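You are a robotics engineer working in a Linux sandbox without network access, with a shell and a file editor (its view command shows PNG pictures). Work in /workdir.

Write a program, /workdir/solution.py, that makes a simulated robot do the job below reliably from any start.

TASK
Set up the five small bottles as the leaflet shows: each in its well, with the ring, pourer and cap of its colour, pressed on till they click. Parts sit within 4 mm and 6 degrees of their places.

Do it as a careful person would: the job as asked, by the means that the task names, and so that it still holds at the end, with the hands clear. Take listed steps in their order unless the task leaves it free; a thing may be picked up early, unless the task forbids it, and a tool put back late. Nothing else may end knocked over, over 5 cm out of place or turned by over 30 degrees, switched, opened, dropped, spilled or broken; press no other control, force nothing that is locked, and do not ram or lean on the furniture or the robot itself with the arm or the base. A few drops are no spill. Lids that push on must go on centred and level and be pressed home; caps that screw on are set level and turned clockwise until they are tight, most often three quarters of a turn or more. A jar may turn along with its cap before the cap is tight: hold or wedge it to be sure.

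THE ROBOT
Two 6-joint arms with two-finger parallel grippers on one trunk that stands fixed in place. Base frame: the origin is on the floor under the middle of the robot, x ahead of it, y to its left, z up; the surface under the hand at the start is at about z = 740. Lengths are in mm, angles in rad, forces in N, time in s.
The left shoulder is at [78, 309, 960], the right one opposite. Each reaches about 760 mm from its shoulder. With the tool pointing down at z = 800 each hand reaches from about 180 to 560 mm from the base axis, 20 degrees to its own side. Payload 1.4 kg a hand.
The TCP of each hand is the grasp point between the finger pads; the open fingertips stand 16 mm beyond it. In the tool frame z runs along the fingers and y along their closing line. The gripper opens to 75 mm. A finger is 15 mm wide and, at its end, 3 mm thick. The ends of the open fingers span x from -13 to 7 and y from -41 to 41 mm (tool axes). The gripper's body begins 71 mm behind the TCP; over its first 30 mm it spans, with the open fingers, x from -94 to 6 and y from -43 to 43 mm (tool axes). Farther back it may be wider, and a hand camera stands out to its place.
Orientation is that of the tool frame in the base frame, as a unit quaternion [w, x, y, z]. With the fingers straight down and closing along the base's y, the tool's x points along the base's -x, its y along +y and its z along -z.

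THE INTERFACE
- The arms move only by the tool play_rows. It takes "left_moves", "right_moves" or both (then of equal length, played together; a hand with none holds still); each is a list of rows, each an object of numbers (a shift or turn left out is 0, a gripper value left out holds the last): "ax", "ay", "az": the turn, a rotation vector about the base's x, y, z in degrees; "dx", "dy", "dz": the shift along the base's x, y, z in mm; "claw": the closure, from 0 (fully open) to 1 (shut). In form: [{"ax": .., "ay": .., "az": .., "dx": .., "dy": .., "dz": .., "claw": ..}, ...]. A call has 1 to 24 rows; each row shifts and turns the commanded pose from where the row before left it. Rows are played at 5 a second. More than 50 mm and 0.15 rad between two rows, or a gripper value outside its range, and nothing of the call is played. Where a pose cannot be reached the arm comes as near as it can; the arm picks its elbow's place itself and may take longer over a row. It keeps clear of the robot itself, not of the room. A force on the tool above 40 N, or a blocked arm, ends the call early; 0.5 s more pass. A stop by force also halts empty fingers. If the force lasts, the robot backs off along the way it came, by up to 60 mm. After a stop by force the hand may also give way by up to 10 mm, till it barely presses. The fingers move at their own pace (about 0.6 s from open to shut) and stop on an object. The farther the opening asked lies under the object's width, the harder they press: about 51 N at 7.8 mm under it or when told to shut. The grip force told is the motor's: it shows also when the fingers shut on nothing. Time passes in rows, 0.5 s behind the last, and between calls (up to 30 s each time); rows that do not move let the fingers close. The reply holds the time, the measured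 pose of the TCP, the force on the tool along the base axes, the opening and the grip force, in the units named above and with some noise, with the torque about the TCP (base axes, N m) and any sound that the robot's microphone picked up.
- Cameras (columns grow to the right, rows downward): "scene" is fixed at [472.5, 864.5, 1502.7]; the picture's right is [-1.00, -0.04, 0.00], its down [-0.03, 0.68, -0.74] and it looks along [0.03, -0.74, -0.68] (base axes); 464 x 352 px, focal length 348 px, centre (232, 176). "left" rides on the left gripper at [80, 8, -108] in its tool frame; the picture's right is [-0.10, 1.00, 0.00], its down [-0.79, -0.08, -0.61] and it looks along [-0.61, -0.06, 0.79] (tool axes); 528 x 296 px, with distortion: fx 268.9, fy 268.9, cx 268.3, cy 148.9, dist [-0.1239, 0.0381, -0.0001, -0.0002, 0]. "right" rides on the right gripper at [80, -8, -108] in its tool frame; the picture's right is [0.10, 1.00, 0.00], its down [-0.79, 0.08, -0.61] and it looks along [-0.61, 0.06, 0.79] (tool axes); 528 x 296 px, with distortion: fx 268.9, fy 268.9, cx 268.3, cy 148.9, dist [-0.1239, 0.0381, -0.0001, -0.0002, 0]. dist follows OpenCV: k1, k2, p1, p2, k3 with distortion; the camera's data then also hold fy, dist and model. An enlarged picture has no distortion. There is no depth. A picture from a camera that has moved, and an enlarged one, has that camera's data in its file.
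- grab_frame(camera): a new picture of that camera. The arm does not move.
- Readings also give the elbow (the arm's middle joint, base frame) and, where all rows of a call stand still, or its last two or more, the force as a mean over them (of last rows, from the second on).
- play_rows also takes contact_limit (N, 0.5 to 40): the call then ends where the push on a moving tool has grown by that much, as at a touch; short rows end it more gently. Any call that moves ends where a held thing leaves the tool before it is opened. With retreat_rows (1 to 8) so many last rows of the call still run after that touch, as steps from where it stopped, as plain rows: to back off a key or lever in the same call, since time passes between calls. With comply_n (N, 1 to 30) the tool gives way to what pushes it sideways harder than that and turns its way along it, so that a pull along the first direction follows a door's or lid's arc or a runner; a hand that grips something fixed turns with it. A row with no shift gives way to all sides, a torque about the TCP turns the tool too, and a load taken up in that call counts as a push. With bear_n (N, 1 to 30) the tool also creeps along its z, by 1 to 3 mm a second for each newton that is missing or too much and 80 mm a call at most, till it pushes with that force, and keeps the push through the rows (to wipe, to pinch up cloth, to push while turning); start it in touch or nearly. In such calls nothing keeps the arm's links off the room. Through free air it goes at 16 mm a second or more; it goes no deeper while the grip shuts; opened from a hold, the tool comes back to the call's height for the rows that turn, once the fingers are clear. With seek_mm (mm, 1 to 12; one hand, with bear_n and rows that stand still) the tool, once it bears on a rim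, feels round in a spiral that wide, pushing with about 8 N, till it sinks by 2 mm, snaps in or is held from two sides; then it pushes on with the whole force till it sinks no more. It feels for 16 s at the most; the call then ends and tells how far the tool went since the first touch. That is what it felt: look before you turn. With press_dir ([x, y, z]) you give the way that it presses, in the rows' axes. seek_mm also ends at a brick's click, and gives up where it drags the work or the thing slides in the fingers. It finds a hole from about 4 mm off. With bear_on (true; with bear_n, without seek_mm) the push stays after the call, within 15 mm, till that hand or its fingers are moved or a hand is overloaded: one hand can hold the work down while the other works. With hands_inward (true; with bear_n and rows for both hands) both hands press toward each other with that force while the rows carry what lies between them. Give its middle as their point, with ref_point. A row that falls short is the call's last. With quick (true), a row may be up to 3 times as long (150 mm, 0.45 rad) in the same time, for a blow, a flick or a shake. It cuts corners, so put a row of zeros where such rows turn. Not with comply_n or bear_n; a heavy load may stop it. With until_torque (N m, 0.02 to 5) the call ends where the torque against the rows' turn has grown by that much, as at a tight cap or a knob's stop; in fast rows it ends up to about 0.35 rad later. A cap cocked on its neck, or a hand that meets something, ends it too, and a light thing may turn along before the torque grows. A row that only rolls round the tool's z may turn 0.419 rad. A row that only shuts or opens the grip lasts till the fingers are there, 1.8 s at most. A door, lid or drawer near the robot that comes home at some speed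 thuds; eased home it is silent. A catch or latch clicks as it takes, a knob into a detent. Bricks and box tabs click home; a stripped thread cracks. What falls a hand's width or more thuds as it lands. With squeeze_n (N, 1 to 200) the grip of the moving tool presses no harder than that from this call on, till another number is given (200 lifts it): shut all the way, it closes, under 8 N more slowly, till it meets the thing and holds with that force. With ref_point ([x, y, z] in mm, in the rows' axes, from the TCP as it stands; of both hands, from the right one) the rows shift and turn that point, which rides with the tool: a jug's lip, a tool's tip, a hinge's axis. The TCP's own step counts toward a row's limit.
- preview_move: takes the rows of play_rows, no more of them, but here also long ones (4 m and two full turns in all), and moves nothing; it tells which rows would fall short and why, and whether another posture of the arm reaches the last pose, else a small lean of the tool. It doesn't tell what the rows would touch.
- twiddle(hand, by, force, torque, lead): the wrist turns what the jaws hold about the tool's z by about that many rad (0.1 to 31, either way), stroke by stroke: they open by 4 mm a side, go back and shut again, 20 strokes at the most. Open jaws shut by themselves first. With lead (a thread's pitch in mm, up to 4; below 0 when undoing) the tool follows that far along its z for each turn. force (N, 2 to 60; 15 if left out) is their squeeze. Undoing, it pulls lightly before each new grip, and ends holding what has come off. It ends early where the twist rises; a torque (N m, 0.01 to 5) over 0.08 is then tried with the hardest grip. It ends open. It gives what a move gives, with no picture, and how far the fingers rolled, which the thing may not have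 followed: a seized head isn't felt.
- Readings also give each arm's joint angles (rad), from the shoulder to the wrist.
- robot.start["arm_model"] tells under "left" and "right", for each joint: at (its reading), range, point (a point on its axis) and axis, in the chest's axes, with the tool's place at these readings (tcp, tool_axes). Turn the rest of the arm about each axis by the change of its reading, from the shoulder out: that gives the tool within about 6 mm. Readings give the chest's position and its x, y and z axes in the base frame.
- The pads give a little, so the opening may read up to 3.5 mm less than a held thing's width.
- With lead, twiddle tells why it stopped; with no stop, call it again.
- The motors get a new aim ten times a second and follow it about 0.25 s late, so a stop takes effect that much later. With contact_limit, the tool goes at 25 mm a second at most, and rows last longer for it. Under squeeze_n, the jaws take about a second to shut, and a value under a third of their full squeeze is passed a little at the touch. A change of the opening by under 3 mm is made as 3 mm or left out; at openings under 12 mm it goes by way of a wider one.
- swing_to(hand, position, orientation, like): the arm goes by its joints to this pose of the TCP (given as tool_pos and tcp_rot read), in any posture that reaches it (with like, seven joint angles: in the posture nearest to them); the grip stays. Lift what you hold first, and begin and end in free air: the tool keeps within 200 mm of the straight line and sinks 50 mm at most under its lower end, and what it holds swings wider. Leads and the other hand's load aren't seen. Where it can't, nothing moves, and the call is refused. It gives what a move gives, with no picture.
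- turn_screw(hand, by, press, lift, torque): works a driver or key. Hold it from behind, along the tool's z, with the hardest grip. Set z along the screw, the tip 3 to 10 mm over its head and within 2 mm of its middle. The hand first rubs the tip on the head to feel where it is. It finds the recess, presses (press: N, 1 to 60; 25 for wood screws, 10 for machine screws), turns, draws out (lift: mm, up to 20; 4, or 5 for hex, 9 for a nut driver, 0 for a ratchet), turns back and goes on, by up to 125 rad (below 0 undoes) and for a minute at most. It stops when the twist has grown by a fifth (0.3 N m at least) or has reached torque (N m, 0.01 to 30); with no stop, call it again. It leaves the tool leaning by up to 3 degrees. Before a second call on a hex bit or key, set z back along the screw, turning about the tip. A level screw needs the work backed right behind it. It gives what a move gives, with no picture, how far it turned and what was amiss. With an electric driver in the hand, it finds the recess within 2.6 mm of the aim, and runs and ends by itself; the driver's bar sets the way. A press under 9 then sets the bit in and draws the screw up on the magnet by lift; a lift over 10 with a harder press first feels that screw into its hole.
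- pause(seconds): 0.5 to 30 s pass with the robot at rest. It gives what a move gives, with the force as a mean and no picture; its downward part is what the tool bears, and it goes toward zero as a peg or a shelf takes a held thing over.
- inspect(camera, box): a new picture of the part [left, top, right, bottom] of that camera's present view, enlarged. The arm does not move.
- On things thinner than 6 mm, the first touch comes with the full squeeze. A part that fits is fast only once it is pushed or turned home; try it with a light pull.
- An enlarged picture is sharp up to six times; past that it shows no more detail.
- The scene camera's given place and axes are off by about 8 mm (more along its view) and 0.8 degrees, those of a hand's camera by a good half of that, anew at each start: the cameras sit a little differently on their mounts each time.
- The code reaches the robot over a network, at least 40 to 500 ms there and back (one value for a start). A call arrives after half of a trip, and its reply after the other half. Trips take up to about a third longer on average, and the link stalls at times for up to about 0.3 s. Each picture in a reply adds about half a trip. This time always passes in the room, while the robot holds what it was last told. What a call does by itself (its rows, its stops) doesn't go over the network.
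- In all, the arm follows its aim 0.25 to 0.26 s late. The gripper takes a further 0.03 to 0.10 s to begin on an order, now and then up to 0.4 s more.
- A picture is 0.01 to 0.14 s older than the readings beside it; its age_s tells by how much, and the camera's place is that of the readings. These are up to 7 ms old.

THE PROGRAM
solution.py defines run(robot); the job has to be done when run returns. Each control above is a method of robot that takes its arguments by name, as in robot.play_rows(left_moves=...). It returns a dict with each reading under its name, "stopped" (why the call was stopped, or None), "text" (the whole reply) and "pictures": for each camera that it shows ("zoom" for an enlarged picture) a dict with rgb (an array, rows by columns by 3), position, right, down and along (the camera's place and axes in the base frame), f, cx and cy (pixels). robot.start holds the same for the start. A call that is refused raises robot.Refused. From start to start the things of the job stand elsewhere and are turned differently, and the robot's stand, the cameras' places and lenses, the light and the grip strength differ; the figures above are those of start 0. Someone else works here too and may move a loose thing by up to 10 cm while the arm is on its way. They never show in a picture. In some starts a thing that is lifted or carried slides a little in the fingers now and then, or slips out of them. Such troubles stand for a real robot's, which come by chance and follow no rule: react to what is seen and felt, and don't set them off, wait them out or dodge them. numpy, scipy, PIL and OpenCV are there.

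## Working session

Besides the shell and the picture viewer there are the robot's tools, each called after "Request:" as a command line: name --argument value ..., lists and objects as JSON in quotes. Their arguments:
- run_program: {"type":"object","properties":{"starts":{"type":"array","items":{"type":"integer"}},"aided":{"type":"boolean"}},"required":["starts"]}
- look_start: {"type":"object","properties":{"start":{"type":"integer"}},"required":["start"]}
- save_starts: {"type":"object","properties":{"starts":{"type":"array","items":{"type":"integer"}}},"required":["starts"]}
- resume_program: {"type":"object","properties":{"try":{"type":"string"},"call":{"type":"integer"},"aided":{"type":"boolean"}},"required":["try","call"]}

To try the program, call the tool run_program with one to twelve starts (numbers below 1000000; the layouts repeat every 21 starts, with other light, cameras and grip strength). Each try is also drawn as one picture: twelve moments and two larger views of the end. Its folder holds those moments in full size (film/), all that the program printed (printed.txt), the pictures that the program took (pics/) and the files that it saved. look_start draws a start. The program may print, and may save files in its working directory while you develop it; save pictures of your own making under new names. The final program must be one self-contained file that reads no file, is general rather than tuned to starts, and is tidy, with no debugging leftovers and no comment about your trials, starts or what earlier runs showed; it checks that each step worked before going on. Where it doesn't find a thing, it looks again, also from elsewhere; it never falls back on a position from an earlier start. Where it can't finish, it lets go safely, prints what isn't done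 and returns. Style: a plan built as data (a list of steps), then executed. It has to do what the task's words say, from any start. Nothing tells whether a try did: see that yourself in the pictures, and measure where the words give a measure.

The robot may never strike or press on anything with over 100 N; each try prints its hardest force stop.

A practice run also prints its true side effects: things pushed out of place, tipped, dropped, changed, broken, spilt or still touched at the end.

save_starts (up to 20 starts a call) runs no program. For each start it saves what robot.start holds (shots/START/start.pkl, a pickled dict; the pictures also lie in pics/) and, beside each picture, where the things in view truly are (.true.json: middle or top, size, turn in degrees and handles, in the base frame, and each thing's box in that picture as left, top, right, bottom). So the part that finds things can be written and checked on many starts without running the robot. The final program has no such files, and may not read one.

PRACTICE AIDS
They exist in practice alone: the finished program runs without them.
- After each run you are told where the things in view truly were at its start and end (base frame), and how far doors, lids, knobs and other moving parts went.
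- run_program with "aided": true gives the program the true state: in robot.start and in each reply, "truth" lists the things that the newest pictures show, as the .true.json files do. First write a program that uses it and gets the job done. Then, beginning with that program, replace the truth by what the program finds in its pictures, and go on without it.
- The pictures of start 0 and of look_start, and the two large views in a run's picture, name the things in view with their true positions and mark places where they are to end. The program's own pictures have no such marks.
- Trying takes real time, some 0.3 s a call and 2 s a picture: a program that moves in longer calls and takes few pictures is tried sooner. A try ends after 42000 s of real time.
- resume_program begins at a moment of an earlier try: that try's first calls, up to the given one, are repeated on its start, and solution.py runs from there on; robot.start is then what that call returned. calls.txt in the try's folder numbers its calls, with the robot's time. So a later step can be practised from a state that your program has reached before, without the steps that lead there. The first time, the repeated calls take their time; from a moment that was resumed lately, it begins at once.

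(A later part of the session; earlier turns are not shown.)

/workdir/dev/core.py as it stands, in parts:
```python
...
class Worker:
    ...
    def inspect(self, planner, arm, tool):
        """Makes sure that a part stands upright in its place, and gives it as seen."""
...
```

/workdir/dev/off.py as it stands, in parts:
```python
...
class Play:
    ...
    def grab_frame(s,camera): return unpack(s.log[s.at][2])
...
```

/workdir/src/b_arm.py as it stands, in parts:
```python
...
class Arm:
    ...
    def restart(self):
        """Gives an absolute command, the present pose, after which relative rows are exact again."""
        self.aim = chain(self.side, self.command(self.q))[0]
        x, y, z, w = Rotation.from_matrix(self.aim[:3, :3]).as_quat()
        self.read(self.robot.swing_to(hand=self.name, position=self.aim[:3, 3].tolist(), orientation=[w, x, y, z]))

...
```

```bash
cd /workdir; grep -v "stops so far" runs/033_start1/trace.txt | cut -c1-190 | sed -n 1,230p
```

```text
 157   208 rack [583.3 155.4] -104.80987051580632 lost []
 157   208 ===== fit ('bottle', 'orange') real 157
 157   208 pick ('bottle', 'orange') left 60 c0.6 gap42 
 160   229  measure bottle [ 487.6 -242.7  740. ] ax [  0   0 100] mis 0.21 cov 199 was [ 487.8 -240.7  740. ]
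 170   246  reached err [-0.  -0.9  1.3] turn 0.5
 172   248     refind bottle d [-0.3  0.7 -0.6] tilt 0.3 mis 0.21 cov 89
 173   251  picked gap 24.5 bottle [121.8   0.5  77.3] ax [-86   0 -51] mis 0.21 cov 89
 173   251 put_in
 176   258     refind bottle d [-0.2 -0.4 -0. ] tilt 0.0 mis 0.23 cov 87
 176   258  sight [0. 0. 0.] held bottle [122.    0.1  77. ] ax [-86   0 -51] mis 0.23 cov 87
 182   265  hover [ 5.7 -0.1 31.7] lean 9.0 
 186   276  lowered True [-2.   0.5 -2.4]
 191   284     refind bottle d [ 1.  -2.8 -0.9] tilt 0.2 mis 0.27 cov 177
 191   284  inspect left bottle [619.3 292.5 744.6] ax [  0   0 100] mis 0.27 cov 177 off [-0.7 -2.2 -0.9]
 191   284 ===== fit ('bottle', 'red') real 209
 191   284 pick ('bottle', 'red') left 50 c0.0 gap42 
 194   288     refind bottle d [-0.2 -0.   0.1] tilt 0.1 mis 0.22 cov 191
 194   288  measure bottle [442.1 337.8 740. ] ax [  0   0 100] mis 0.22 cov 191 was [441.3 338.6 740. ]
 200   298  reached err [-0.2 -0.2 -0.7] turn 0.2
 202   301     refind bottle d [-0.5 -0.  -1.3] tilt 0.2 mis 0.33 cov 68
 203   304  picked gap 24.5 bottle [111.2   0.   96.7] ax [-77   0 -64] mis 1.00 cov 0
 203   304 put_in
 206   310     refind bottle d [-0.5 -0.4  1.2] tilt 0.3 mis 0.62 cov 43
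 206   310  sight [0. 0. 0.] held bottle [111.2   0.   96.7] ax [-77   0 -64] mis 1.00 cov 0
 212   317  hover [ 6.2 -0.9 32.1] lean 9.0 
 216   328  lowered True [ 0.3  0.6 -0.6]
 221   335     refind bottle d [-0.6  1.9 -1. ] tilt 0.2 mis 0.42 cov 148
 221   335  inspect left bottle [601.5 227.5 744.5] ax [  0   0 100] mis 0.42 cov 148 off [-0.2  2.5 -1. ]
 221   335 ===== fit ('bottle', 'purple') real 249
 221   335 pick ('bottle', 'purple') left 50 c0.0 gap42 
 224   340  measure bottle [326.8  61.6 740. ] ax [  0   0 100] mis 0.13 cov 212 was [327.   64.3 740. ]
 230   350  reached err [ 0.   0.1 -0.8] turn 0.1
 232   352     refind bottle d [-0.6  1.  -0.1] tilt 0.2 mis 0.38 cov 47
 233   355  picked gap 24.5 bottle [110.3   0.   97.4] ax [-77   0 -64] mis 1.00 cov 0
 233   355 put_in
 236   360     refind bottle d [-1.3  0.2 -0.6] tilt 0.5 mis 0.32 cov 51
 236   360  sight [0. 0. 0.] held bottle [110.3   0.   97.4] ax [-77   0 -64] mis 1.00 cov 0
 246   372  hover [ 5.3 -1.4 30.6] lean 8.8 
 250   384  lowered True [-0.   0.2 -1.2]
 255   391     refind bottle d [-0.6 -0.4 -0.7] tilt 0.1 mis 0.28 cov 144
 255   391  inspect left bottle [582.8 155.2 744.8] ax [  0   0 100] mis 0.28 cov 144 off [-0.5 -0.2 -0.7]
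 255   391 ===== fit ('bottle', 'green') real 294
 255   391 pick ('bottle', 'green') left 50 c0.0 gap42 
 258   396  measure bottle [500.6 513.1 740. ] ax [  0   0 100] mis 0.22 cov 179 was [499.8 512.7 740. ]
 265   407  reached err [-0.7  0.3 -0.8] turn 0.5
 267   409     refind bottle d [-0.7 -0.  -1.7] tilt 0.2 mis 0.32 cov 46
 268   412  picked gap 24.5 bottle [111.4   0.   96.3] ax [-77   0 -64] mis 1.00 cov 0
 268   412 put_in
 272   421     refind bottle d [ 0.5 -1.4 -2.2] tilt 0.2 mis 0.39 cov 42
 272   421  sight [0. 0. 0.] held bottle [111.4   0.   96.3] ax [-77   0 -64] mis 1.00 cov 0
 278   428  hover [ 5.1 -2.4 30.2] lean 8.8 
 282   440  lowered True [-0.3  0.8  0.6]
 287   447     refind bottle d [ 0.2  1.4 -0.4] tilt 0.1 mis 0.35 cov 128
 287   447  inspect left bottle [564.9  87.9 745.1] ax [  0   0 100] mis 0.35 cov 128 off [ 0.   2.1 -0.4]
 287   447 ===== fit ('bottle', 'blue') real 333
 287   447 pick ('bottle', 'blue') left 70 c0.8 gap42 
 290   453  measure bottle [772.6 415.8 740. ] ax [  0   0 100] mis 0.19 cov 189 was [770.6 414.4 740. ]
 299   468  reached err [-0.5 -0.5  0.2] turn 0.5
 301   470     refind bottle d [ 1.4 -0.3 -3.9] tilt 0.7 mis 0.26 cov 50
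 302   473  picked gap 24.5 bottle [135.3  -0.   53.3] ax [-94   0 -35] mis 1.00 cov 0
 302   473 put_in
 306   482     refind bottle d [ 0.8 -1.3 -3.9] tilt 1.4 mis 0.36 cov 32
 306   482  sight [0. 0. 0.] held bottle [135.3  -0.   53.3] ax [-94   0 -35] mis 1.00 cov 0
 309   485     refind bottle d [ 1.  -1.4 -4. ] tilt 0.7 mis 0.32 cov 38
 309   485  sight [0. 0. 0.] held bottle [135.3  -0.   53.3] ax [-94   0 -35] mis 1.00 cov 0
 311   487  hover [ 5.7 -3.4 32.6] lean 9.2 
 315   498  lowered True [2.4 1.3 2.3]
 320   506     refind bottle d [-2.   0.1 -0.8] tilt 0.2 mis 0.25 cov 137
 320   506  inspect left bottle [546.6  17.5 744.7] ax [  0   0 100] mis 0.25 cov 137 off [ 0.1  1.3 -0.8]
 320   506 ===== fit ('ring', 'orange') real 374
 320   506 pick ('ring', 'orange') left 40 c0.9 gap55 
 323   510  measure ring [457.3 230.6 740. ] ax [  0   0 100] mis 0.12 cov 104 was [456.8 230.3 740. ]
 328   519  reached err [-0.5  0.8  0.1] turn 0.3
 330   521     refind ring d [ 4.8 -1.6 -3.8] tilt 0.6 mis 0.22 cov 57
 331   524  picked gap 35.4 ring [ 7.2 -0.7 22.5] ax [-63   0 -78] mis 0.22 cov 57
 331   524 put_in
 334   528     refind bottle d [ 0.6  3.5 -1.1] tilt 0.2 mis 0.26 cov 121
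 334   528     refind ring d [-5.3  0.6  0.8] tilt 2.8 mis 0.15 cov 89
 334   528  sight [0.6 3.5 0. ] held ring [10.5 -0.1 17.9] ax [-67  -1 -74] mis 0.15 cov 89
 339   535  hover [-1.1  0.2 38.8] lean 9.0 true rel [-2.   3.   1.2] est [-2.3 -0.1  0. ]
 346   550  lowered True [-0.3 -1.  -1.2]
 351   556     refind ring d [-0.6  0.5 -0.5] tilt 0.2 mis 0.13 cov 90
 351   556  inspect left ring [618.8 295.4 871. ] ax [  0   0 100] mis 0.13 cov 90 off [-0.4  3.  -0.5]
 351   556 ===== fit ('ring', 'red') real 417
 351   556 pick ('ring', 'red') left 48 c1.1 gap55 
 354   562  measure ring [651.5 582.  740. ] ax [  0   0 100] mis 0.04 cov 116 was [650.9 582.3 740. ]
 358   571  reached err [-0.1  0.9  0.9] turn 0.2
 361   576 !! the red ring: the fingers did not close on it as they should
 361   576 pick ('ring', 'red') left 48 c2.1 gap55 
 364   580  measure ring [680.  649.8 740. ] ax [  0   0 100] mis 0.03 cov 98 was [651.5 582.  740. ]
 366   582  measure ring [679.2 649.3 740. ] ax [  0   0 100] mis 0.03 cov 113 was [680.  649.8 740. ]
 368   585  measure ring [679.2 649.3 740. ] ax [  0   0 100] mis 0.03 cov 112 was [679.2 649.3 740. ]
 368   585 !! the red ring: it lies differently now
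 368   585 !! the red ring: no hand can take it
 368   585 ===== fit ('ring', 'purple') real 434
 368   585 pick ('ring', 'purple') right 40 c1.0 gap55 relay
 372   596  measure ring [ 621.8 -109.2  740. ] ax [  0   0 100] mis 0.18 cov 95 was [ 621.8 -110.6  740. ]
 377   605  reached err [ 0.5  0.8 -0.3] turn 0.3
 379   609  picked gap 36.0 ring [ 8.9  0.  17.3] ax [-65   0 -76] mis 1.00 cov 0
 379   609 put_down
 382   613     refind ring d [ 3.4  1.4 -1.4] tilt 1.4 mis 0.11 cov 77
 387   623  left at ring [ 445. -125.  740.] ax [  0   0 100] mis 1.00 cov 0
 387   623 pick ('ring', 'purple') left 30 c0.9 gap55 
 392   635  measure ring [ 443.6 -127.4  740. ] ax [  0   0 100] mis 0.23 cov 94 was [ 445. -125.  740.]
 401   650  reached err [-1.4  1.7 -2.6] turn 0.3
 403   652     refind ring d [ 2.7 -4.3 -0.6] tilt 1.3 mis 0.14 cov 40
 404   654  picked gap 36.0 ring [ 5.8 -0.8 22.9] ax [-52  -1 -86] mis 0.14 cov 40
 404   654 put_in
 407   659     refind bottle d [ 0.5  0.9 -0.6] tilt 0.2 mis 0.29 cov 94
 407   659     refind ring d [-5.5  2.5  0.8] tilt 0.9 mis 0.10 cov 72
 407   659  sight [0.5 0.9 0. ] held ring [ 9.8 -0.  18.5] ax [-52   1 -86] mis 0.10 cov 72
 411   666  hover [-0.7  0.  40. ] lean 8.9 true rel [0. 0. 1.] est [-1.8  0.5  0. ]
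 418   681  lowered True [-0.4  0.4 -0.7]
 423   688     refind ring d [-0.4 -3.1  0.2] tilt 1.7 mis 0.24 cov 75
 423   688  inspect left ring [582.5 153.3 871.7] ax [ -3   2 100] mis 0.24 cov 75 off [-0.1 -1.9  0.2]
 423   688 ===== fit ('ring', 'green') real 505
 423   688 pick ('ring', 'green') left 30 c0.9 gap55 
 426   693  measure ring [420.1 452.2 740. ] ax [  0   0 100] mis 0.03 cov 114 was [420.1 451.8 740. ]
 430   701  reached err [ 1.  -0.   0.7] turn 0.4
 432   703     refind ring d [-0.1 -0.1 -1.9] tilt 0.4 mis 0.03 cov 86
 433   705  picked gap 36.0 ring [ 6.2 -0.  19.5] ax [-50   0 -86] mis 0.03 cov 86
 433   705 put_in
 436   710     refind bottle d [-0.6 -2.9 -1. ] tilt 0.1 mis 0.33 cov 105
 436   710     refind ring d [-0.4 -0.2  0.1] tilt 0.3 mis 0.21 cov 64
 436   710  sight [-0.6 -2.9  0. ] held ring [ 6.3 -0.4 19.2] ax [-50   0 -87] mis 0.21 cov 64
 439   715  hover [ 0.1 -0.4 41.7] lean 9.2 true rel [-1.  -2.   0.3] est [-1.1  0.2  0. ]
 446   730  lowered True [-0.6  0.8  0.4]
 451   738     refind ring d [-0.9 -0.9  0.9] tilt 1.4 mis 0.14 cov 80
 451   738  inspect left ring [562.8  84.9 872.4] ax [ -2   2 100] mis 0.14 cov 80 off [-2.  -3.1  0.9]
 451   738 ===== fit ('ring', 'blue') real 545
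 451   738 pick ('ring', 'blue') left 40 c0.9 gap55 
 454   743  measure ring [478.6 401.6 740. ] ax [  0   0 100] mis 0.02 cov 108 was [478.7 401.4 740. ]
 458   751  reached err [-0.3  0.2 -0.6] turn 0.1
 460   753     refind ring d [ 0.5 -0.2 -2.5] tilt 0.1 mis 0.09 cov 59
 461   756  picked gap 36.4 ring [10.  -0.3 19.4] ax [-65   0 -76] mis 0.09 cov 59
 461   756 put_in
 464   760     refind bottle d [-0.9 -2.4 -0.6] tilt 0.1 mis 0.30 cov 74
 464   760     refind ring d [-0.6  0.9  0.3] tilt 0.8 mis 0.13 cov 79
 464   760  sight [-0.9 -2.4  0. ] held ring [10.5  0.2 18.4] ax [-66   0 -75] mis 0.13 cov 79
 469   768  hover [ 0.4 -0.  41. ] lean 9.3 true rel [ 0. -1.  0.] est [-0.7  0.7  0. ]
 476   783  lowered True [-0.3  1.7 -0.6]
 481   789     refind ring d [-0.8 -0.1  0.4] tilt 0.7 mis 0.03 cov 59
 481   789  inspect left ring [544.8  16.9 871.9] ax [  1  -1 100] mis 0.03 cov 59 off [-2.1 -0.7  0.4]
 481   789 ===== fit ('ring', 'red') real 585
 481   789 !! the red ring: no hand can take it
 481   789 ===== fit ('ring', 'red') real 586
 481   789 !! the red ring: no hand can take it
 481   789 ===== fit ('pourer', 'orange') real 586
 481   789 pick ('pourer', 'orange') left -108 c1.4 gap34 relay
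 484   795  measure pourer [297.2 -43.9 755.8] ax [-90  31 -31] mis 0.06 cov 126 was [298.5 -42.4 755.8]
 488   803  reached err [0.  0.3 0.1] turn 0.1
 490   806  picked gap 14.6 pourer [11.2  0.  10.9] ax [95  0 31] mis 1.00 cov 0
 490   806 put_down
 493   812     refind pourer d [ 0.1 -0.8  1.8] tilt 6.3 mis 0.29 cov 60
 498   822  left at pourer [445.  190.  755.8] ax [ 56  77 -31] mis 1.00 cov 0
 498   822 pick ('pourer', 'orange') left 81 c0.3 gap40 
 502   832  measure pourer [442.1 196.9 755.8] ax [ 62  72 -31] mis 0.03 cov 131 was [445.  190.  755.8]
 504   834  measure pourer [442.1 196.9 755.8] ax [ 62  72 -31] mis 0.12 cov 118 was [442.1 196.9 755.8]
 506   838    >> the left forearm leant on something, up to 7 N
 507   840    >> the left forearm leant on something, up to 13 N
 508   844 !! the orange pourer: the left arm was stopped: stopped in row 10 (left hand): the arm was blocked (forearm on something outside); the commanded pose is now the measured one
 508   844 pick ('pourer', 'orange') left 90 c0.6 gap40 
 511   847  measure pourer [440.9 195.  755.8] ax [ 63  71 -31] mis 0.05 cov 127 was [442.1 196.9 755.8]
 522   866  reached err [ 5.7 -0.  -0.5] turn 1.5
 525   872 !! the orange pourer: the fingers did not close on it as they should
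 525   872 pick ('pourer', 'orange') left 81 c1.3 gap40 
 528   875  measure pourer [429.7 212.  755.8] ax [ 87  38 -31] mis 0.05 cov 127 was [440.9 195.  755.8]
 530   878  measure pourer [429.8 212.  755.8] ax [ 87  37 -31] mis 0.05 cov 127 was [429.7 212.  755.8]
 530   878 !! the orange pourer: it lies differently now
 530   878 pick ('pourer', 'orange') left 90 c1.6 gap40 
 533   882  measure pourer [429.8 211.7 755.8] ax [ 87  37 -31] mis 0.04 cov 117 was [429.8 212.  755.8]
 544   906  reached err [-14.9  -0.9 -26.7] turn 4.2
 547   911 !! the orange pourer: the fingers did not close on it as they should
 547   911 pick ('pourer', 'orange') left 90 c2.7 gap40 
 550   915  measure pourer [429.8 210.3 755.8] ax [ 88  37 -31] mis 0.04 cov 120 was [429.8 211.7 755.8]
 561   940  reached err [-15.4   0.  -27.5] turn 4.2
 564   944 !! the orange pourer: the fingers did not close on it as they should
 564   944 ===== fit ('pourer', 'red') real 700
 564   944 ===== fit ('pourer', 'purple') real 700
 564   944 pick ('pourer', 'purple') right -80 c2.1 gap27 relay
 568   955     refind pourer d [-0.  -0.1  0.1] tilt 0.1 mis 0.11 cov 86
 568   955  measure pourer [458.8  52.9 755.8] ax [-36 -88 -31] mis 0.11 cov 86 was [460.   52.6 755.8]
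 573   965  reached err [-0.8 -0.7  0.2] turn 0.3
 575   968  picked gap 14.6 pourer [12.2  0.   4.7] ax [ 98   0 -18] mis 1.00 cov 0
 575   968 put_down
 578   973     refind pourer d [-0.6 -0.8  0.8] tilt 0.8 mis 0.15 cov 68
 583   983  left at pourer [ 295.  -260.   755.8] ax [-20 -93 -31] mis 1.00 cov 0
 583   983 pick ('pourer', 'purple') right 81 c0.5 gap40 
 587   993  measure pourer [ 305.2 -261.4  755.8] ax [-37 -88 -31] mis 0.16 cov 119 was [ 295.  -260.   755.8]
 589   995  measure pourer [ 305.3 -261.4  755.8] ax [-36 -88 -31] mis 0.15 cov 119 was [ 305.2 -261.4  755.8]
 596  1008  reached err [-0.1 -0.  -1.2] turn 0.4
 598  1009     refind pourer d [1.3 0.5 0.9] tilt 0.8 mis 0.05 cov 87
 599  1012  picked gap 20.4 pourer [15.3  1.   9.9] ax [-99   0 -14] mis 0.05 cov 87
 599  1012 put_in
 603  1022     refind ring d [-0.8  0.4  0.3] tilt 0.2 mis 0.28 cov 54
 603  1022     refind pourer d [ 0.3 -0.9 -0.8] tilt 0.6 mis 0.05 cov 84
 603  1022  sight [-0.8  0.4  0. ] held pourer [16.1  0.2  9.7] ax [-99   0 -15] mis 0.05 cov 84
 606  1025     refind ring d [-0.1  0.   0.2] tilt 0.3 mis 0.22 cov 52
 606  1025     refind pourer d [0.1 0.1 0.6] tilt 0.1 mis 0.07 cov 85
 606  1025  sight [-0.1  0.   0. ] held pourer [15.6  0.1  9.8] ax [-99   0 -15] mis 0.07 cov 85
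 609  1030     refind ring d [-0.5  0.8  0.5] tilt 0.3 mis 0.08 cov 66
 609  1030     refind pourer d [-0.8  0.5 -0.4] tilt 0.2 mis 0.19 cov 78
 609  1030  sight [-0.5  0.8  0. ] held pourer [16.   1.   9.6] ax [-99   0 -15] mis 0.19 cov 78
 610  1030  hover [-0.2  0.  26.4] lean 0.6 true rel [ 0.  -1.  -0.9] est [-0.3 -0.   0. ]
 615  1040  lowered True [1.6 0.8 2. ]
 617  1044 press
 622  1058     refind pourer d [-1.6 -3.1  1. ] tilt 0.7 mis 0.50 cov 29
 625  1062     refind pourer d [-1.9 -3.6  0.9] tilt 0.9 mis 0.35 cov 37
 625  1062  inspect left pourer [581.1 153.7 900.4] ax [ -2   0 100] mis 0.35 cov 37 off [-1.6 -1.6  0.9]
 636  1083  reached err [5.1 1.6 3.2] turn 1.7
 639  1087    push 12 [570.1 153.8 919.3]
 640  1089    push 16 [569.2 155.7 917.7]
 641  1090    push 20 [567.1 153.1 914.9]
 644  1096 ===== fit ('pourer', 'green') real 814
 644  1096 pick ('pourer', 'green') left 90 c0.5 gap40 
 647  1101  measure pourer [394.9 118.8 755.8] ax [  8 -95 -31] mis 0.05 cov 131 was [396.2 119.3 755.8]
 658  1120  reached err [5.3 5.  1. ] turn 1.4
 661  1125 !! the green pourer: the fingers did not close on it as they should
 661  1125 pick ('pourer', 'green') left 90 c1.5 gap40 
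 664  1129  measure pourer [381.5 124.5 755.8] ax [  8 -95 -31] mis 0.06 cov 130 was [394.9 118.8 755.8]
 666  1131  measure pourer [381.6 124.6 755.8] ax [  8 -95 -31] mis 0.06 cov 131 was [381.5 124.5 755.8]
 677  1150  reached err [1.9 4.7 0.9] turn 1.1
 679  1151     refind pourer d [1.9 1.6 0.4] tilt 1.0 mis 0.54 cov 41
 680  1154  picked gap 20.4 pourer [18.6  0.   8.2] ax [-100    0   -1] mis 1.00 cov 0
 680  1154 put_in
 683  1161     refind ring d [-0.5 -3.9 -1.6] tilt 1.1 mis 0.12 cov 57
 683  1161     refind pourer d [ 0.9  1.  -2.2] tilt 4.2 mis 0.43 cov 63
 683  1161  sight [-0.5 -3.9  0. ] held pourer [20.7  1.3  8.9] ax [-100   -1   -8] mis 0.43 cov 63
 686  1165     refind ring d [ 0.2  0.1 -1.8] tilt 0.5 mis 0.25 cov 75
 686  1165     refind pourer d [-0.1  0.2  0.2] tilt 1.0 mis 0.37 cov 69
```

```bash
cd /workdir; grep -v "stops so far" runs/033_start1/trace.txt | cut -c1-150 | sed -n 231,480p
```

```text
 686  1165  sight [0.2 0.1 0. ] held pourer [20.5  1.4  8.7] ax [-100   -3   -8] mis 0.37 cov 69
 696  1178     refind ring d [ 0.3  2.5 -2.2] tilt 0.3 mis 0.11 cov 62
 696  1178     refind pourer d [ 0.5 -0.1  0.4] tilt 1.6 mis 0.33 cov 74
 696  1178  sight [0.3 2.5 0. ] held pourer [20.1  1.4  9.1] ax [-100   -5   -6] mis 0.33 cov 74
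 705  1188  hover [-3.   0.5 24.4] lean 2.4 
 710  1197  lowered True [-3.3  0.2  0.1]
 712  1201 press
 715  1207     refind pourer d [1.8 2.5 1.4] tilt 0.2 mis 0.33 cov 38
 715  1207  inspect left pourer [563.3  89.4 900.9] ax [  0   0 100] mis 0.33 cov 38 off [-1.5  1.4  1.4]
 726  1226  reached err [-0.6 -1.3  2.2] turn 0.6
 729  1230    push 12 [557.3  91.3 920.8]
 730  1232    push 16 [556.3  90.1 918.6]
 733  1237 ===== fit ('pourer', 'blue') real 912
 733  1237 pick ('pourer', 'blue') right -80 c1.8 gap34 relay
 737  1248     refind pourer d [-0. -0.  0.] tilt 0.1 mis 0.14 cov 99
 737  1248  measure pourer [ 563.5 -176.6  755.8] ax [-41 -86 -31] mis 0.14 cov 99 was [ 573.9 -184.4  755.8]
 739  1250     refind pourer d [-0.1 -0.1  0.1] tilt 0.1 mis 0.13 cov 98
 739  1250  measure pourer [ 563.4 -176.7  755.8] ax [-41 -86 -31] mis 0.13 cov 98 was [ 563.5 -176.6  755.8]
 745  1261  reached err [ 0.1  0.2 -0.1] turn 0.4
 747  1265  picked gap 14.3 pourer [12.9  0.   7.4] ax [ 98   0 -18] mis 1.00 cov 0
 747  1265 put_down
 750  1270     refind pourer d [-0.2  0.   2.7] tilt 0.1 mis 0.10 cov 71
 755  1280  left at pourer [ 295.  -260.   755.8] ax [-20 -93 -31] mis 1.00 cov 0
 755  1280 pick ('pourer', 'blue') right 81 c0.5 gap40 
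 759  1290  measure pourer [ 303.7 -262.   755.8] ax [-36 -88 -31] mis 0.07 cov 130 was [ 295.  -260.   755.8]
 761  1292  measure pourer [ 303.8 -262.   755.8] ax [-36 -88 -31] mis 0.06 cov 132 was [ 303.7 -262.   755.8]
 768  1304  reached err [-0.9  0.6 -1.3] turn 0.5
 770  1306     refind pourer d [0.4 0.5 1.3] tilt 1.2 mis 0.05 cov 84
 771  1309  picked gap 20.4 pourer [15.3  0.2  9.9] ax [-99   1 -14] mis 0.05 cov 84
 771  1309 put_in
 774  1316     refind ring d [-2.6 -0.7  0.6] tilt 0.5 mis 0.25 cov 54
 774  1316     refind pourer d [-0.2 -0.5 -0.6] tilt 0.3 mis 0.03 cov 95
 774  1316  sight [-2.6 -0.7  0. ] held pourer [15.9 -0.2  9.5] ax [-99   1 -14] mis 0.03 cov 95
 777  1320     refind ring d [-1.   1.4  0.5] tilt 0.1 mis 0.11 cov 58
 777  1320     refind pourer d [-0.6  1.   0.8] tilt 0.1 mis 0.06 cov 93
 777  1320  sight [-1.   1.4  0. ] held pourer [15.1  1.   9.4] ax [-99   1 -14] mis 0.06 cov 93
 778  1320  hover [ 0.7  0.6 29.1] lean 1.0 
 783  1330  lowered True [1.4 0.8 2.8]
 785  1334 press
 790  1348     refind pourer d [-0.9 -3.   1.3] tilt 0.2 mis 0.33 cov 51
 790  1348  inspect left pourer [543.7  16.1 900.8] ax [  0   0 100] mis 0.33 cov 51 off [-3.1 -1.5  1.3]
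 799  1364  reached err [ 2.2 -3.1  6.3] turn 1.3
 802  1368    push 12 [537.7  23.8 918.5]
 803  1370    push 16 [537.2  23.7 917.3]
 804  1371    push 20 [536.2  24.2 915.6]
 807  1378 ===== fit ('pourer', 'orange') real 1010
 807  1378 pick ('pourer', 'orange') left 90 c3.7 gap40 
 810  1383  measure pourer [430.4 212.3 755.8] ax [ 87  37 -31] mis 0.04 cov 116 was [429.8 210.3 755.8]
 821  1401  reached err [-3.8 -1.9 -0.1] turn 0.7
 823  1403     refind pourer d [-0.7 -0.2  0.3] tilt 2.0 mis 0.03 cov 90
 824  1406  picked gap 21.1 pourer [18.6  0.1  9.4] ax [-100   -2    3] mis 0.03 cov 90
 824  1406 put_in
 828  1414     refind ring d [-0.1  4.1 -2.5] tilt 1.2 mis 0.13 cov 31
 828  1414 !! the orange pourer: the ring is not in sight
 830  1419 put_down
 833  1426     refind pourer d [ 0.2 -0.1 -0.1] tilt 0.4 mis 0.02 cov 98
 838  1440  left at pourer [400.  100.  755.8] ax [ 73  61 -31] mis 1.00 cov 0
 838  1440 pick ('pourer', 'orange') left 81 c1.3 gap40 
 841  1444  measure pourer [449.9  92.5 755.8] ax [ 73  61 -31] mis 0.04 cov 64 was [400.  100.  755.8]
 843  1446  measure pourer [450.2  92.3 755.8] ax [ 73  61 -31] mis 0.04 cov 128 was [449.9  92.5 755.8]
 843  1446 !! the orange pourer: it lies differently now
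 843  1446 pick ('pourer', 'orange') left 108 c2.5 gap40 relay
 846  1452  measure pourer [449.6  89.6 755.8] ax [ 74  60 -31] mis 0.05 cov 106 was [450.2  92.3 755.8]
 857  1474  reached err [-14.5   6.6 -19.4] turn 3.2
 860  1480 !! the orange pourer: the fingers did not close on it as they should
 860  1480 pick ('pourer', 'orange') left -130 c2.7 gap34 relay
 864  1491  measure pourer [450.8  90.  755.8] ax [ 74  60 -31] mis 0.06 cov 128 was [449.6  89.6 755.8]
 875  1513  reached err [ 0.9 -0.2  7.4] turn 1.9
 877  1516  picked gap 14.3 pourer [15.5  0.   8.2] ax [75  0 66] mis 1.00 cov 0
 877  1516 put_down
 880  1521     refind pourer d [-0.8  1.5 -1.4] tilt 1.8 mis 0.23 cov 81
 885  1532  left at pourer [460.  205.  755.8] ax [ -3  95 -31] mis 1.00 cov 0
 885  1532 pick ('pourer', 'orange') left 74 c1.3 gap40 
 889  1542  measure pourer [458.2 209.9 755.8] ax [-16  94 -31] mis 0.12 cov 121 was [460.  205.  755.8]
 891  1544  measure pourer [458.2 209.8 755.8] ax [-16  94 -31] mis 0.14 cov 117 was [458.2 209.9 755.8]
 891  1544 !! the orange pourer: it lies differently now
 891  1544 pick ('pourer', 'orange') left 81 c2.2 gap40 
 894  1548  measure pourer [458.9 209.7 755.8] ax [-16  94 -31] mis 0.12 cov 124 was [458.2 209.8 755.8]
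 904  1565  reached err [ 2.6  2.5 -1.8] turn 5.2
 907  1570 !! the orange pourer: the fingers did not close on it as they should
 907  1570 ===== fit ('pourer', 'red') real 1151
 907  1570 ===== fit ('pourer', 'orange') real 1151
 907  1570 pick ('pourer', 'orange') left 81 c3.1 gap33 
 910  1573  measure pourer [454.8 210.7 755.8] ax [ -1  95 -31] mis 0.06 cov 127 was [458.9 209.7 755.8]
 912  1576  measure pourer [454.9 210.7 755.8] ax [ -1  95 -31] mis 0.07 cov 127 was [454.8 210.7 755.8]
 922  1593  reached err [-0.3 -1.5  0.3] turn 1.0
 924  1595     refind pourer d [ 0.5  0.3 -1.1] tilt 0.9 mis 0.06 cov 89
 925  1598  picked gap 20.4 pourer [13.4 -0.4 13.4] ax [-98   0 -18] mis 0.06 cov 89
 925  1598 put_in
 928  1604     refind ring d [ 1.1  3.  -2. ] tilt 0.4 mis 0.14 cov 61
 928  1604     refind pourer d [ 0.2  0.1 -0.1] tilt 0.4 mis 0.34 cov 61
 928  1604  sight [1.1 3.  0. ] held pourer [13.4 -0.4 13.6] ax [-98   1 -19] mis 0.34 cov 61
 938  1617     refind ring d [ 0.3  0.7 -2.5] tilt 0.2 mis 0.21 cov 48
 938  1617     refind pourer d [ 0.   0.1 -0.2] tilt 0.2 mis 0.33 cov 62
 938  1617  sight [0.3 0.7 0. ] held pourer [13.6 -0.3 13.7] ax [-98   1 -19] mis 0.33 cov 62
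 947  1627  hover [-2.5  3.1 32.3] lean 5.0 true rel [-5.   5.   2.2] est [-3.3  3.4  0. ]
 949  1633  lowered False [ 4.2 10.5 18.1]
 949  1633 !! the orange pourer did not go in; lining it up again
 953  1639     refind ring None
 953  1639 !! the orange pourer: the ring is not in sight
 955  1643 put_down
 958  1650     refind pourer d [0.4 0.7 0.2] tilt 0.7 mis 0.04 cov 100
 963  1659  left at pourer [400.  100.  755.8] ax [ 25  92 -31] mis 1.00 cov 0
 963  1659 pick ('pourer', 'orange') left 74 c1.1 gap40 
 966  1662  measure pourer [391.3 103.2 755.8] ax [ 43  85 -31] mis 0.11 cov 118 was [400.  100.  755.8]
 968  1665  measure pourer [391.3 103.1 755.8] ax [ 43  85 -31] mis 0.12 cov 117 was [391.3 103.2 755.8]
 976  1678  reached err [0.7 0.8 0.3] turn 1.3
 978  1680     refind pourer d [-0.6 -1.6  0.1] tilt 0.4 mis 0.19 cov 86
 979  1683  picked gap 20.4 pourer [13.5 -0.2 13.5] ax [-95   0 -30] mis 0.19 cov 86
 979  1683 put_in
 982  1690     refind ring d [ 0.5 -0.  -1. ] tilt 0.2 mis 0.37 cov 48
 982  1690     refind pourer d [0.5 0.2 0.1] tilt 2.7 mis 0.31 cov 73
 982  1690  sight [ 0.5 -0.   0. ] held pourer [13.2 -0.  14. ] ax [-94   0 -35] mis 0.31 cov 73
 985  1693     refind ring d [ 0.2 -0.3 -1.3] tilt 0.4 mis 0.29 cov 82
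 985  1693     refind pourer d [-0.8 -0.1 -0.7] tilt 0.7 mis 0.29 cov 71
 985  1693  sight [ 0.2 -0.3  0. ] held pourer [14.2 -0.  13.5] ax [-93   0 -36] mis 0.29 cov 71
 995  1706     refind ring d [ 0.5  1.6 -1.9] tilt 0.4 mis 0.47 cov 35
 995  1706     refind pourer d [ 0.1 -0.2  0.4] tilt 0.5 mis 0.31 cov 70
 995  1706  sight [0.5 1.6 0. ] held pourer [13.8 -0.2 13.4] ax [-93   0 -37] mis 0.31 cov 70
1001  1713  hover [-1.4  2.2 30.9] lean 8.1 true rel [-2.   2.   1.6] est [-2.3  3.4  0. ]
1006  1722  lowered False [3.5 8.2 6.9]
1006  1722 !! the orange pourer did not go in; lining it up again
1010  1729     refind ring d [ 1.2 -1.3 -1.1] tilt 0.1 mis 0.51 cov 20
1010  1729 !! the orange pourer: the ring is not in sight
1012  1733 put_down
1015  1739     refind pourer d [ 0.4 -0.6 -1.4] tilt 0.4 mis 0.18 cov 85
1020  1749  left at pourer [460.  205.  755.8] ax [ -3  95 -31] mis 1.00 cov 0
1020  1749 pick ('pourer', 'orange') left 74 c2.3 gap40 
1023  1752  measure pourer [458.2 203.7 755.8] ax [ -2  95 -31] mis 0.14 cov 117 was [460.  205.  755.8]
1031  1766  reached err [-0.2 -0.6  0.1] turn 0.8
1033  1767     refind pourer d [ 0.1 -2.7 -0.1] tilt 0.7 mis 0.14 cov 84
1034  1770  picked gap 20.4 pourer [14.7 -0.  14.9] ax [-95  -1 -30] mis 0.14 cov 84
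1034  1770 put_in
1037  1777     refind ring d [ 1.  -1.5 -1.1] tilt 0.1 mis 0.41 cov 40
1037  1777     refind pourer d [-0.7 -0.3 -0.6] tilt 2.8 mis 0.28 cov 76
1037  1777  sight [ 1.  -1.5  0. ] held pourer [15.5 -0.3 14.4] ax [-94  -1 -34] mis 0.28 cov 76
1047  1790     refind ring d [-0.4  1.9 -2. ] tilt 0.3 mis 0.61 cov 17
1047  1790 !! the orange pourer: the ring is not in sight
1049  1794 put_down
1052  1801     refind pourer d [ 0.2  0.9 -0.4] tilt 2.7 mis 0.14 cov 96
1057  1811  left at pourer [400.  100.  755.8] ax [ 25  92 -31] mis 1.00 cov 0
1057  1811 pick ('pourer', 'orange') left 74 c3.1 gap40 
1060  1814  measure pourer [400.3  97.4 755.8] ax [ 26  92 -31] mis 0.14 cov 114 was [400.  100.  755.8]
1071  1832  reached err [1.1 2.  1. ] turn 1.0
1073  1833     refind pourer d [-0.2 -2.3 -0.4] tilt 0.2 mis 0.15 cov 84
1074  1836  picked gap 20.4 pourer [12.9 -0.5 13.1] ax [-95   0 -30] mis 0.15 cov 84
1074  1836 put_in
1077  1842     refind ring d [ 1.3 -1.4 -1.2] tilt 0.1 mis 0.33 cov 52
1077  1842     refind pourer d [ 0.6  0.3 -0.4] tilt 3.2 mis 0.32 cov 67
1077  1842  sight [ 1.3 -1.4  0. ] held pourer [13.1 -0.2 13.8] ax [-94   0 -35] mis 0.32 cov 67
1080  1846     refind ring d [-0.2 -0.1 -1.3] tilt 0.3 mis 0.30 cov 80
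1080  1846     refind pourer d [-0.5 -0.3  0. ] tilt 1.1 mis 0.31 cov 67
1080  1846  sight [-0.2 -0.1  0. ] held pourer [13.3 -0.4 13.3] ax [-93   0 -37] mis 0.31 cov 67
1090  1859     refind ring d [ 1.1  1.4 -1.8] tilt 0.4 mis 0.42 cov 38
1090  1859     refind pourer d [-0.  -1.5  0.2] tilt 0.1 mis 0.30 cov 71
1090  1859  sight [1.1 1.4 0. ] held pourer [13.4 -1.8 12.9] ax [-93   0 -37] mis 0.30 cov 71
1099  1870  hover [-2.3  3.9 29.3] lean 13.5 true rel [-4.   6.   1.2] est [-3.5  6.1  0. ]
1104  1880  lowered False [5.1 7.5 9.7]
1104  1880 !! the orange pourer did not go in; lining it up again
1108  1886     refind ring d [ 1.7 -2.  -1. ] tilt 0.2 mis 0.54 cov 24
1108  1886 !! the orange pourer: the ring is not in sight
1110  1890 put_down
1113  1897     refind pourer d [-1.3  0.3 -0.5] tilt 4.3 mis 0.10 cov 93
1118  1907  left at pourer [460.  205.  755.8] ax [ -3  95 -31] mis 1.00 cov 0
1118  1907 pick ('pourer', 'orange') left 81 c3.6 gap40 
1121  1910  measure pourer [460.5 202.7 755.8] ax [ -2  95 -31] mis 0.05 cov 130 was [460.  205.  755.8]
1130  1925  reached err [-0.6  1.1 -0.1] turn 0.4
1133  1930 !! the orange pourer: the fingers did not close on it as they should
1133  1930 ===== fit ('pourer', 'red') real 1390
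1133  1930 ===== fit ('cap', 'orange') real 1390
1133  1930 ===== fit ('cap', 'red') real 1390
1133  1930 ===== fit ('cap', 'purple') real 1390
1133  1930 pick ('cap', 'purple') left -72 c1.5 gap35 relay
1136  1937  measure cap [522.6 251.3 749.3] ax [-77  64  -3] mis 0.14 cov 87 was [522.5 252.9 749.3]
1147  1956  reached err [-2.  -4.9 -3.7] turn 5.7
1149  1960  picked gap 15.3 cap [-17.3  -0.   17.5] ax [ 96   0 -30] mis 1.00 cov 0
1149  1960 put_down
1152  1965     refind cap d [ 0.8  1.  -1. ] tilt 3.1 mis 0.11 cov 37
1157  1976  left at cap [426.1  70.5 749.3] ax [26 96 -3] mis 1.00 cov 0
1157  1976 pick ('cap', 'purple') left 72 c0.6 gap35 
1161  1985  measure cap [429.5  58.  749.3] ax [21 98 -3] mis 0.03 cov 101 was [426.1  70.5 749.3]
1163  1988  measure cap [429.5  57.9 749.3] ax [21 98 -3] mis 0.03 cov 105 was [429.5  58.  749.3]
1174  2006  reached err [0.2 3.6 0.3] turn 0.7
1176  2007     refind cap d [ 0.2 -0.6 -0.7] tilt 3.0 mis 0.47 cov 33
1177  2010  picked gap 16.0 cap [10.6 -0.3 17.4] ax [-92   0 -39] mis 0.47 cov 33
1177  2010 put_in
1180  2016     refind pourer d [ 0.3 -1.9 -0.3] tilt 0.1 mis 0.16 cov 63
1180  2016     refind cap d [-1.4  0.3 -1.2] tilt 5.1 mis 0.14 cov 19
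1180  2016  sight [ 0.3 -1.9  0. ] held cap [10.6 -0.3 17.4] ax [-92   0 -39] mis 0.47 cov 33
1183  2020     refind pourer d [ 0.5 -0.2 -0.3] tilt 0.0 mis 0.30 cov 55
1183  2020     refind cap d [-0.9 -0.1 -1.9] tilt 0.6 mis 0.40 cov 24
1183  2020  sight [ 0.5 -0.2  0. ] held cap [10.6 -0.3 17.4] ax [-92   0 -39] mis 0.47 cov 33
1186  2023     refind pourer d [-0.3  0.1 -0.7] tilt 0.0 mis 0.35 cov 52
1186  2023     refind cap d [-1.2  0.4 -1.4] tilt 4.9 mis 0.18 cov 19
1186  2023  sight [-0.3  0.1  0. ] held cap [10.6 -0.3 17.4] ax [-92   0 -39] mis 0.47 cov 33
1197  2038     refind pourer d [ 0.2 -0.2 -1.3] tilt 0.2 mis 0.16 cov 68
1197  2038     refind cap d [-0.1  0.4 -2.3] tilt 2.1 mis 0.23 cov 27
1197  2038  sight [ 0.2 -0.2  0. ] held cap [10.6 -0.3 17.4] ax [-92   0 -39] mis 0.47 cov 33
1206  2048  hover [-3.1 -3.1 28.8] lean 19.4 true rel [-8.  -1.  -2.3] est [-6.7  0.6  0. ]
1208  2056  lowered False [ 19.  -14.5  27.5]
1208  2056 !! the purple cap did not go in; lining it up again
1212  2064     refind pourer d [ 0.5 -2.1 -0.4] tilt 0.1 mis 0.20 cov 61
1212  2064     refind cap d [-1.1 -0.1 -2.5] tilt 2.5 mis 0.26 cov 27
1212  2064  sight [ 0.5 -2.1  0. ] held cap [10.6 -0.3 17.4] ax [-92   0 -39] mis 0.47 cov 33
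1222  2077     refind pourer d [ 0.3 -0.2 -1.2] tilt 0.1 mis 0.33 cov 52
1222  2077     refind cap d [-1.1 -0.2 -1.8] tilt 5.0 mis 0.22 cov 20
1222  2077  sight [ 0.3 -0.2  0. ] held cap [10.6 -0.3 17.4] ax [-92   0 -39] mis 0.47 cov 33
1231  2087  hover [-4.7 -3.3 28.1] lean 8.6 true rel [-7.  -1.  -0.6] est [-6.5 -1.9  0. ]
1233  2093  lowered False [  8.1 -12.6  26.1]
1233  2093 !! the purple cap did not go in; lining it up again
1237  2100     refind pourer d [ 0.5 -2.1 -0.3] tilt 0.1 mis 0.22 cov 57
1237  2100     refind cap d [-1.1 -0.4 -1.2] tilt 4.9 mis 0.14 cov 19
1237  2100  sight [ 0.5 -2.1  0. ] held cap [10.6 -0.3 17.4] ax [-92   0 -39] mis 0.47 cov 33
1247  2113     refind pourer d [ 0.6 -0.8 -1.4] tilt 0.2 mis 0.32 cov 58
1247  2113     refind cap d [-0.7 -0.  -1. ] tilt 4.7 mis 0.12 cov 17
1247  2113  sight [ 0.6 -0.8  0. ] held cap [10.6 -0.3 17.4] ax [-92   0 -39] mis 0.47 cov 33
1256  2123  hover [-3.7 -4.4 28.5] lean 8.5 true rel [-4. -3. -1.] est [-5.4 -2.9  0. ]
1258  2129  lowered False [  8.4 -10.6  26.1]
1258  2129 !! the purple cap did not go in; lining it up again
1262  2136     refind pourer d [ 1.  -2.3 -0.3] tilt 0.2 mis 0.22 cov 57
1262  2136     refind cap d [-0.8  0.5 -0.6] tilt 5.2 mis 0.16 cov 16
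1262  2136  sight [ 1.  -2.3  0. ] held cap [10.6 -0.3 17.4] ax [-92   0 -39] mis 0.47 cov 33
1272  2149     refind pourer d [-0.   0.1 -0.8] tilt 0.0 mis 0.33 cov 53
1272  2149     refind cap d [-1.  -0.4 -0.8] tilt 4.9 mis 0.15 cov 19
1272  2149  sight [-0.   0.1  0. ] held cap [10.6 -0.3 17.4] ax [-92   0 -39] mis 0.47 cov 33
1281  2159  hover [-4.5 -3.5 26.8] lean 4.9 true rel [-8.  -1.  -1.3] est [-5.5 -2.6  0. ]
1283  2164  lowered False [  7.7 -10.   25.9]
1283  2164 !! the purple cap did not go in; lining it up again
1287  2171     refind pourer d [ 0.9 -2.3 -0.6] tilt 0.1 mis 0.27 cov 59
1287  2171     refind cap d [-0.9 -0.2 -0.8] tilt 5.1 mis 0.15 cov 19
1287  2171  sight [ 0.9 -2.3  0. ] held cap [10.6 -0.3 17.4] ax [-92   0 -39] mis 0.47 cov 33
1297  2184     refind pourer d [ 0.5 -0.4 -1.1] tilt 0.3 mis 0.33 cov 62
1297  2184     refind cap d [-0.2 -0.3 -0.1] tilt 5.5 mis 0.25 cov 21
1297  2184  sight [ 0.5 -0.4  0. ] held cap [10.6 -0.3 17.4] ax [-92   0 -39] mis 0.47 cov 33
1306  2194  hover [-3.7 -2.3 26.7] lean 8.7 true rel [-7.  -1.  -1.2] est [-5.8 -1.2  0. ]
1308  2201  lowered False [ 8.  -8.9 25.6]
1308  2201 !! the purple cap did not go in; lining it up again
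1312  2208     refind pourer d [ 0.8 -2.5 -0.7] tilt 0.2 mis 0.18 cov 63
1312  2208     refind cap d [-0.4 -0.1 -0.9] tilt 4.0 mis 0.31 cov 23
1312  2208  sight [ 0.8 -2.5  0. ] held cap [10.6 -0.3 17.4] ax [-92   0 -39] mis 0.47 cov 33
1322  2221     refind pourer d [ 1.1 -0.5 -1.2] tilt 0.1 mis 0.25 cov 63
1322  2221     refind cap d [-0.6 -0.1 -2.1] tilt 2.4 mis 0.13 cov 29
1322  2221  sight [ 1.1 -0.5  0. ] held cap [10.6 -0.3 17.4] ax [-92   0 -39] mis 0.47 cov 33
1331  2231  hover [-2.2  6.2 28.8] lean 5.9 true rel [-5.   4.  -1.3] est [-3.5  7.1  0. ]
1336  2241  lowered True [-0.2  4.2  2.1]
1338  2244 press
1341  2249     refind cap d [ 1.7 -0.5  1.3] tilt 0.7 mis 0.71 cov 13
1344  2253     refind cap d [-2.8 -3.3  0.7] tilt 0.6 mis 0.09 cov 46
1344  2253  inspect left cap [581.7 153.3 917.2] ax [ -1   0 100] mis 0.09 cov 46 off [-1.  -2.   0.7]
1355  2273  reached err [-4.  -5.9  3. ] turn 2.8
```

```bash
cd /workdir; ls runs/033_start1 | grep -v "^rf_\|^ck_"; ls runs/033_start1/film; sed -n 1186,1210p runs/033_start1/calls.txt | cut -c1-260; grep -n "^119[0-9]\|^120[0-9]" runs/033_start1/trace.txt | cut -c1-250 | head -40
```

```text
calls.txt
film
film.png
pics
printed.txt
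solution.py
trace.txt
00_0s.png
01_101s.png
02_280s.png
03_594s.png
04_811s.png
05_1188s.png
06_1544s.png
07_1870s.png
08_2123s.png
09_2350s.png
10_2491s.png
11_2741s.png
1186 2023.8 s inspect
1187 2025.8 s play_rows
1188 2028.0 s play_rows
1189 2029.2 s play_rows
1190 2030.4 s play_rows
1191 2031.5 s play_rows
1192 2032.7 s play_rows
1193 2034.0 s play_rows
1194 2035.2 s play_rows
1195 2036.4 s play_rows
1196 2037.6 s play_rows
1197 2038.1 s inspect
1198 2039.5 s play_rows
1199 2040.7 s play_rows
1200 2041.9 s play_rows
1201 2043.0 s play_rows
1202 2044.2 s play_rows
1203 2045.4 s play_rows
1204 2046.7 s play_rows
1205 2047.9 s play_rows
1206 2048.4 s grab_frame
1207 2050.8 s play_rows
1208 2055.6 s play_rows
1209 2057.4 s play_rows
1210 2063.0 s play_rows
1022:1190  2030    >> stops so far: 1
1023:1191  2032    >> stops so far: 1
1024:1192  2033    >> stops so far: 1
1025:1193  2034    >> stops so far: 1
1026:1194  2035    >> stops so far: 1
1027:1195  2036    >> stops so far: 1
1028:1196  2038    >> stops so far: 1
1029:1197  2038     refind pourer d [ 0.2 -0.2 -1.3] tilt 0.2 mis 0.16 cov 68
1030:1197  2038     refind cap d [-0.1  0.4 -2.3] tilt 2.1 mis 0.23 cov 27
1031:1197  2038  sight [ 0.2 -0.2  0. ] held cap [10.6 -0.3 17.4] ax [-92   0 -39] mis 0.47 cov 33
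1032:1198  2040    >> stops so far: 1
1033:1199  2041    >> stops so far: 1
1034:1200  2042    >> stops so far: 1
1035:1201  2043    >> stops so far: 1
1036:1202  2044    >> stops so far: 1
1037:1203  2045    >> stops so far: 1
1038:1204  2047    >> stops so far: 1
1039:1205  2048    >> stops so far: 1
1040:1206  2048  hover [-3.1 -3.1 28.8] lean 19.4 true rel [-8.  -1.  -2.3] est [-6.7  0.6  0. ]
1041:1207  2051    >> stops so far: 1
1042:1208  2056    >> stops so far: 1
1043:1208  2056  lowered False [ 19.  -14.5  27.5]
1044:1208  2056 !! the purple cap did not go in; lining it up again
1045:1209  2057    >> stops so far: 1
```

```bash
cd /workdir
cat > solution.py <<'E'
import sys;sys.path.insert(0,'/workdir/dev')
def run(robot):
    print(robot.start['text'])
    r=robot.grab_frame(camera='scene')
    r=robot.inspect(camera='scene',box=[140,90,300,210])
    r=robot.grab_frame(camera='left')
    r=robot.grab_frame(camera='right')
E
cat runs/033_start1/printed.txt | head -5; ls runs | tail -3
```

```text
[361] the red ring: the fingers did not close on it as they should
[368] the red ring: it lies differently now
[368] the red ring: no hand can take it
[481] the red ring: no hand can take it
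[481] the red ring: no hand can take it
032_start7
033_start1
033_start12
```

Request:
resume_program --try "033_start1" --call 507 --aided true

```text
start 1: the program ran to its end; ended at 843 s after 4 calls; force stops 0; side effects: pr vodka is still touched; picture: runs/034_start1/film.png
truly, at the start (base frame, mm): small vodka bottle middle [486.0, -243.0, 817.0], turned -44.0 degrees; orange neck ring middle [455.0, 228.0, 748.0], turned 133.0 degrees; small schnapps bottle middle [440.0, 337.0, 817.0], turned 8.0 degrees; red neck ring middle [651.0, 580.0, 748.0], turned 92.0 degrees; small puree bottle middle [325.0, 62.0, 817.0], turned 103.0 degrees; purple neck ring middle [620.0, -113.0, 748.0], turned -10.0 degrees; small cordial bottle middle [500.0, 511.0, 817.0], turned 53.0 degrees; green neck ring middle [420.0, 450.0, 748.0], turned 138.0 degrees; small syrup bottle middle [771.0, 411.0, 817.0], turned -146.0 degrees; blue neck ring middle [478.0, 399.0, 748.0], turned 134.0 degrees; orange pourer middle [287.0, -41.0, 753.0], turned -149.0 degrees; orange dust cap middle [361.0, 187.0, 749.0], turned -58.0 degrees; red pourer middle [379.0, -268.0, 753.0], turned 45.0 degrees; red dust cap middle [556.0, 398.0, 749.0], turned -101.0 degrees; purple pourer middle [454.0, 41.0, 753.0], turned -113.0 degrees; purple dust cap middle [509.0, 261.0, 749.0], turned 140.0 degrees
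truly, at the end (base frame, mm): small vodka bottle middle [626.0, 284.0, 826.0], turned 19.0 degrees; small schnapps bottle middle [599.0, 224.0, 823.0], turned -5.0 degrees; red neck ring middle [680.0, 647.0, 748.0], turned 95.0 degrees; small puree bottle middle [580.0, 152.0, 823.0], turned 128.0 degrees; purple neck ring middle [581.0, 152.0, 880.0], turned 27.0 degrees; small cordial bottle middle [562.0, 85.0, 823.0], turned 4.0 degrees; green neck ring middle [562.0, 83.0, 880.0], turned 91.0 degrees; small syrup bottle middle [543.0, 15.0, 823.0], turned 173.0 degrees; blue neck ring middle [544.0, 14.0, 880.0], turned 90.0 degrees; orange pourer middle [448.0, 203.0, 753.0], turned 119.0 degrees; orange dust cap middle [361.0, 187.0, 749.0], turned -58.0 degrees; red pourer middle [379.0, -268.0, 753.0], turned 45.0 degrees; red dust cap middle [556.0, 398.0, 749.0], turned -101.0 degrees; purple dust cap middle [509.0, 261.0, 749.0], turned 140.0 degrees; green pourer middle [395.0, 107.0, 753.0], turned -25.0 degrees; green dust cap middle [663.0, 450.0, 749.0], turned 149.0 degrees
time_s: 840.3
left_tool_pos: [500.2, 213.9, 792.7]
left_tcp_rot: [-0.131, -0.397, 0.899, -0.133]
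left_ft_force: [0.7, 1.3, 2.1]
left_torque: [-0.03, -0.25, 0.04]
left_finger_gap: 39.4
left_gripper_force: 0.1
left_joint angles: [-0.002, 1.126, 0.0, 0.962, 1.196, 1.22, 0.805]
left_elbow: [318.1, 301.1, 1074.0]
right_tool_pos: [208.4, -508.6, 1045.3]
right_tcp_rot: [0.197, 0.453, 0.864, -0.099]
right_ft_force: [0.2, -0.2, -0.9]
right_torque: [-0.01, -0.01, 0.03]
right_finger_gap: 55.1
right_gripper_force: 0.1
right_joint angles: [-0.956, -0.272, 0.0, 1.815, 1.154, 1.567, 0.01]
right_elbow: [31.0, -257.9, 1213.9]
left joints allow a turn about the tool's z of: [2.967, -1.222]
the left forearm leant on something, up to 13 N
chest position: [-0.3, -0.1, 959.9]
chest axes: [[1.0, 0.0, 0.0003], [0.0, 1.0, 0.0001], [-0.0003, -0.0001, 1.0]]
```

```bash
cd /workdir; ls runs/034_start1/pics runs/034_start1
```

```text
runs/034_start1:
calls.txt
film
film.png
pics
printed.txt
solution.py

runs/034_start1/pics:
561_scene.json
561_scene.png
562_zoom.json
562_zoom.png
563_left.json
563_left.png
564_right.json
564_right.png
```

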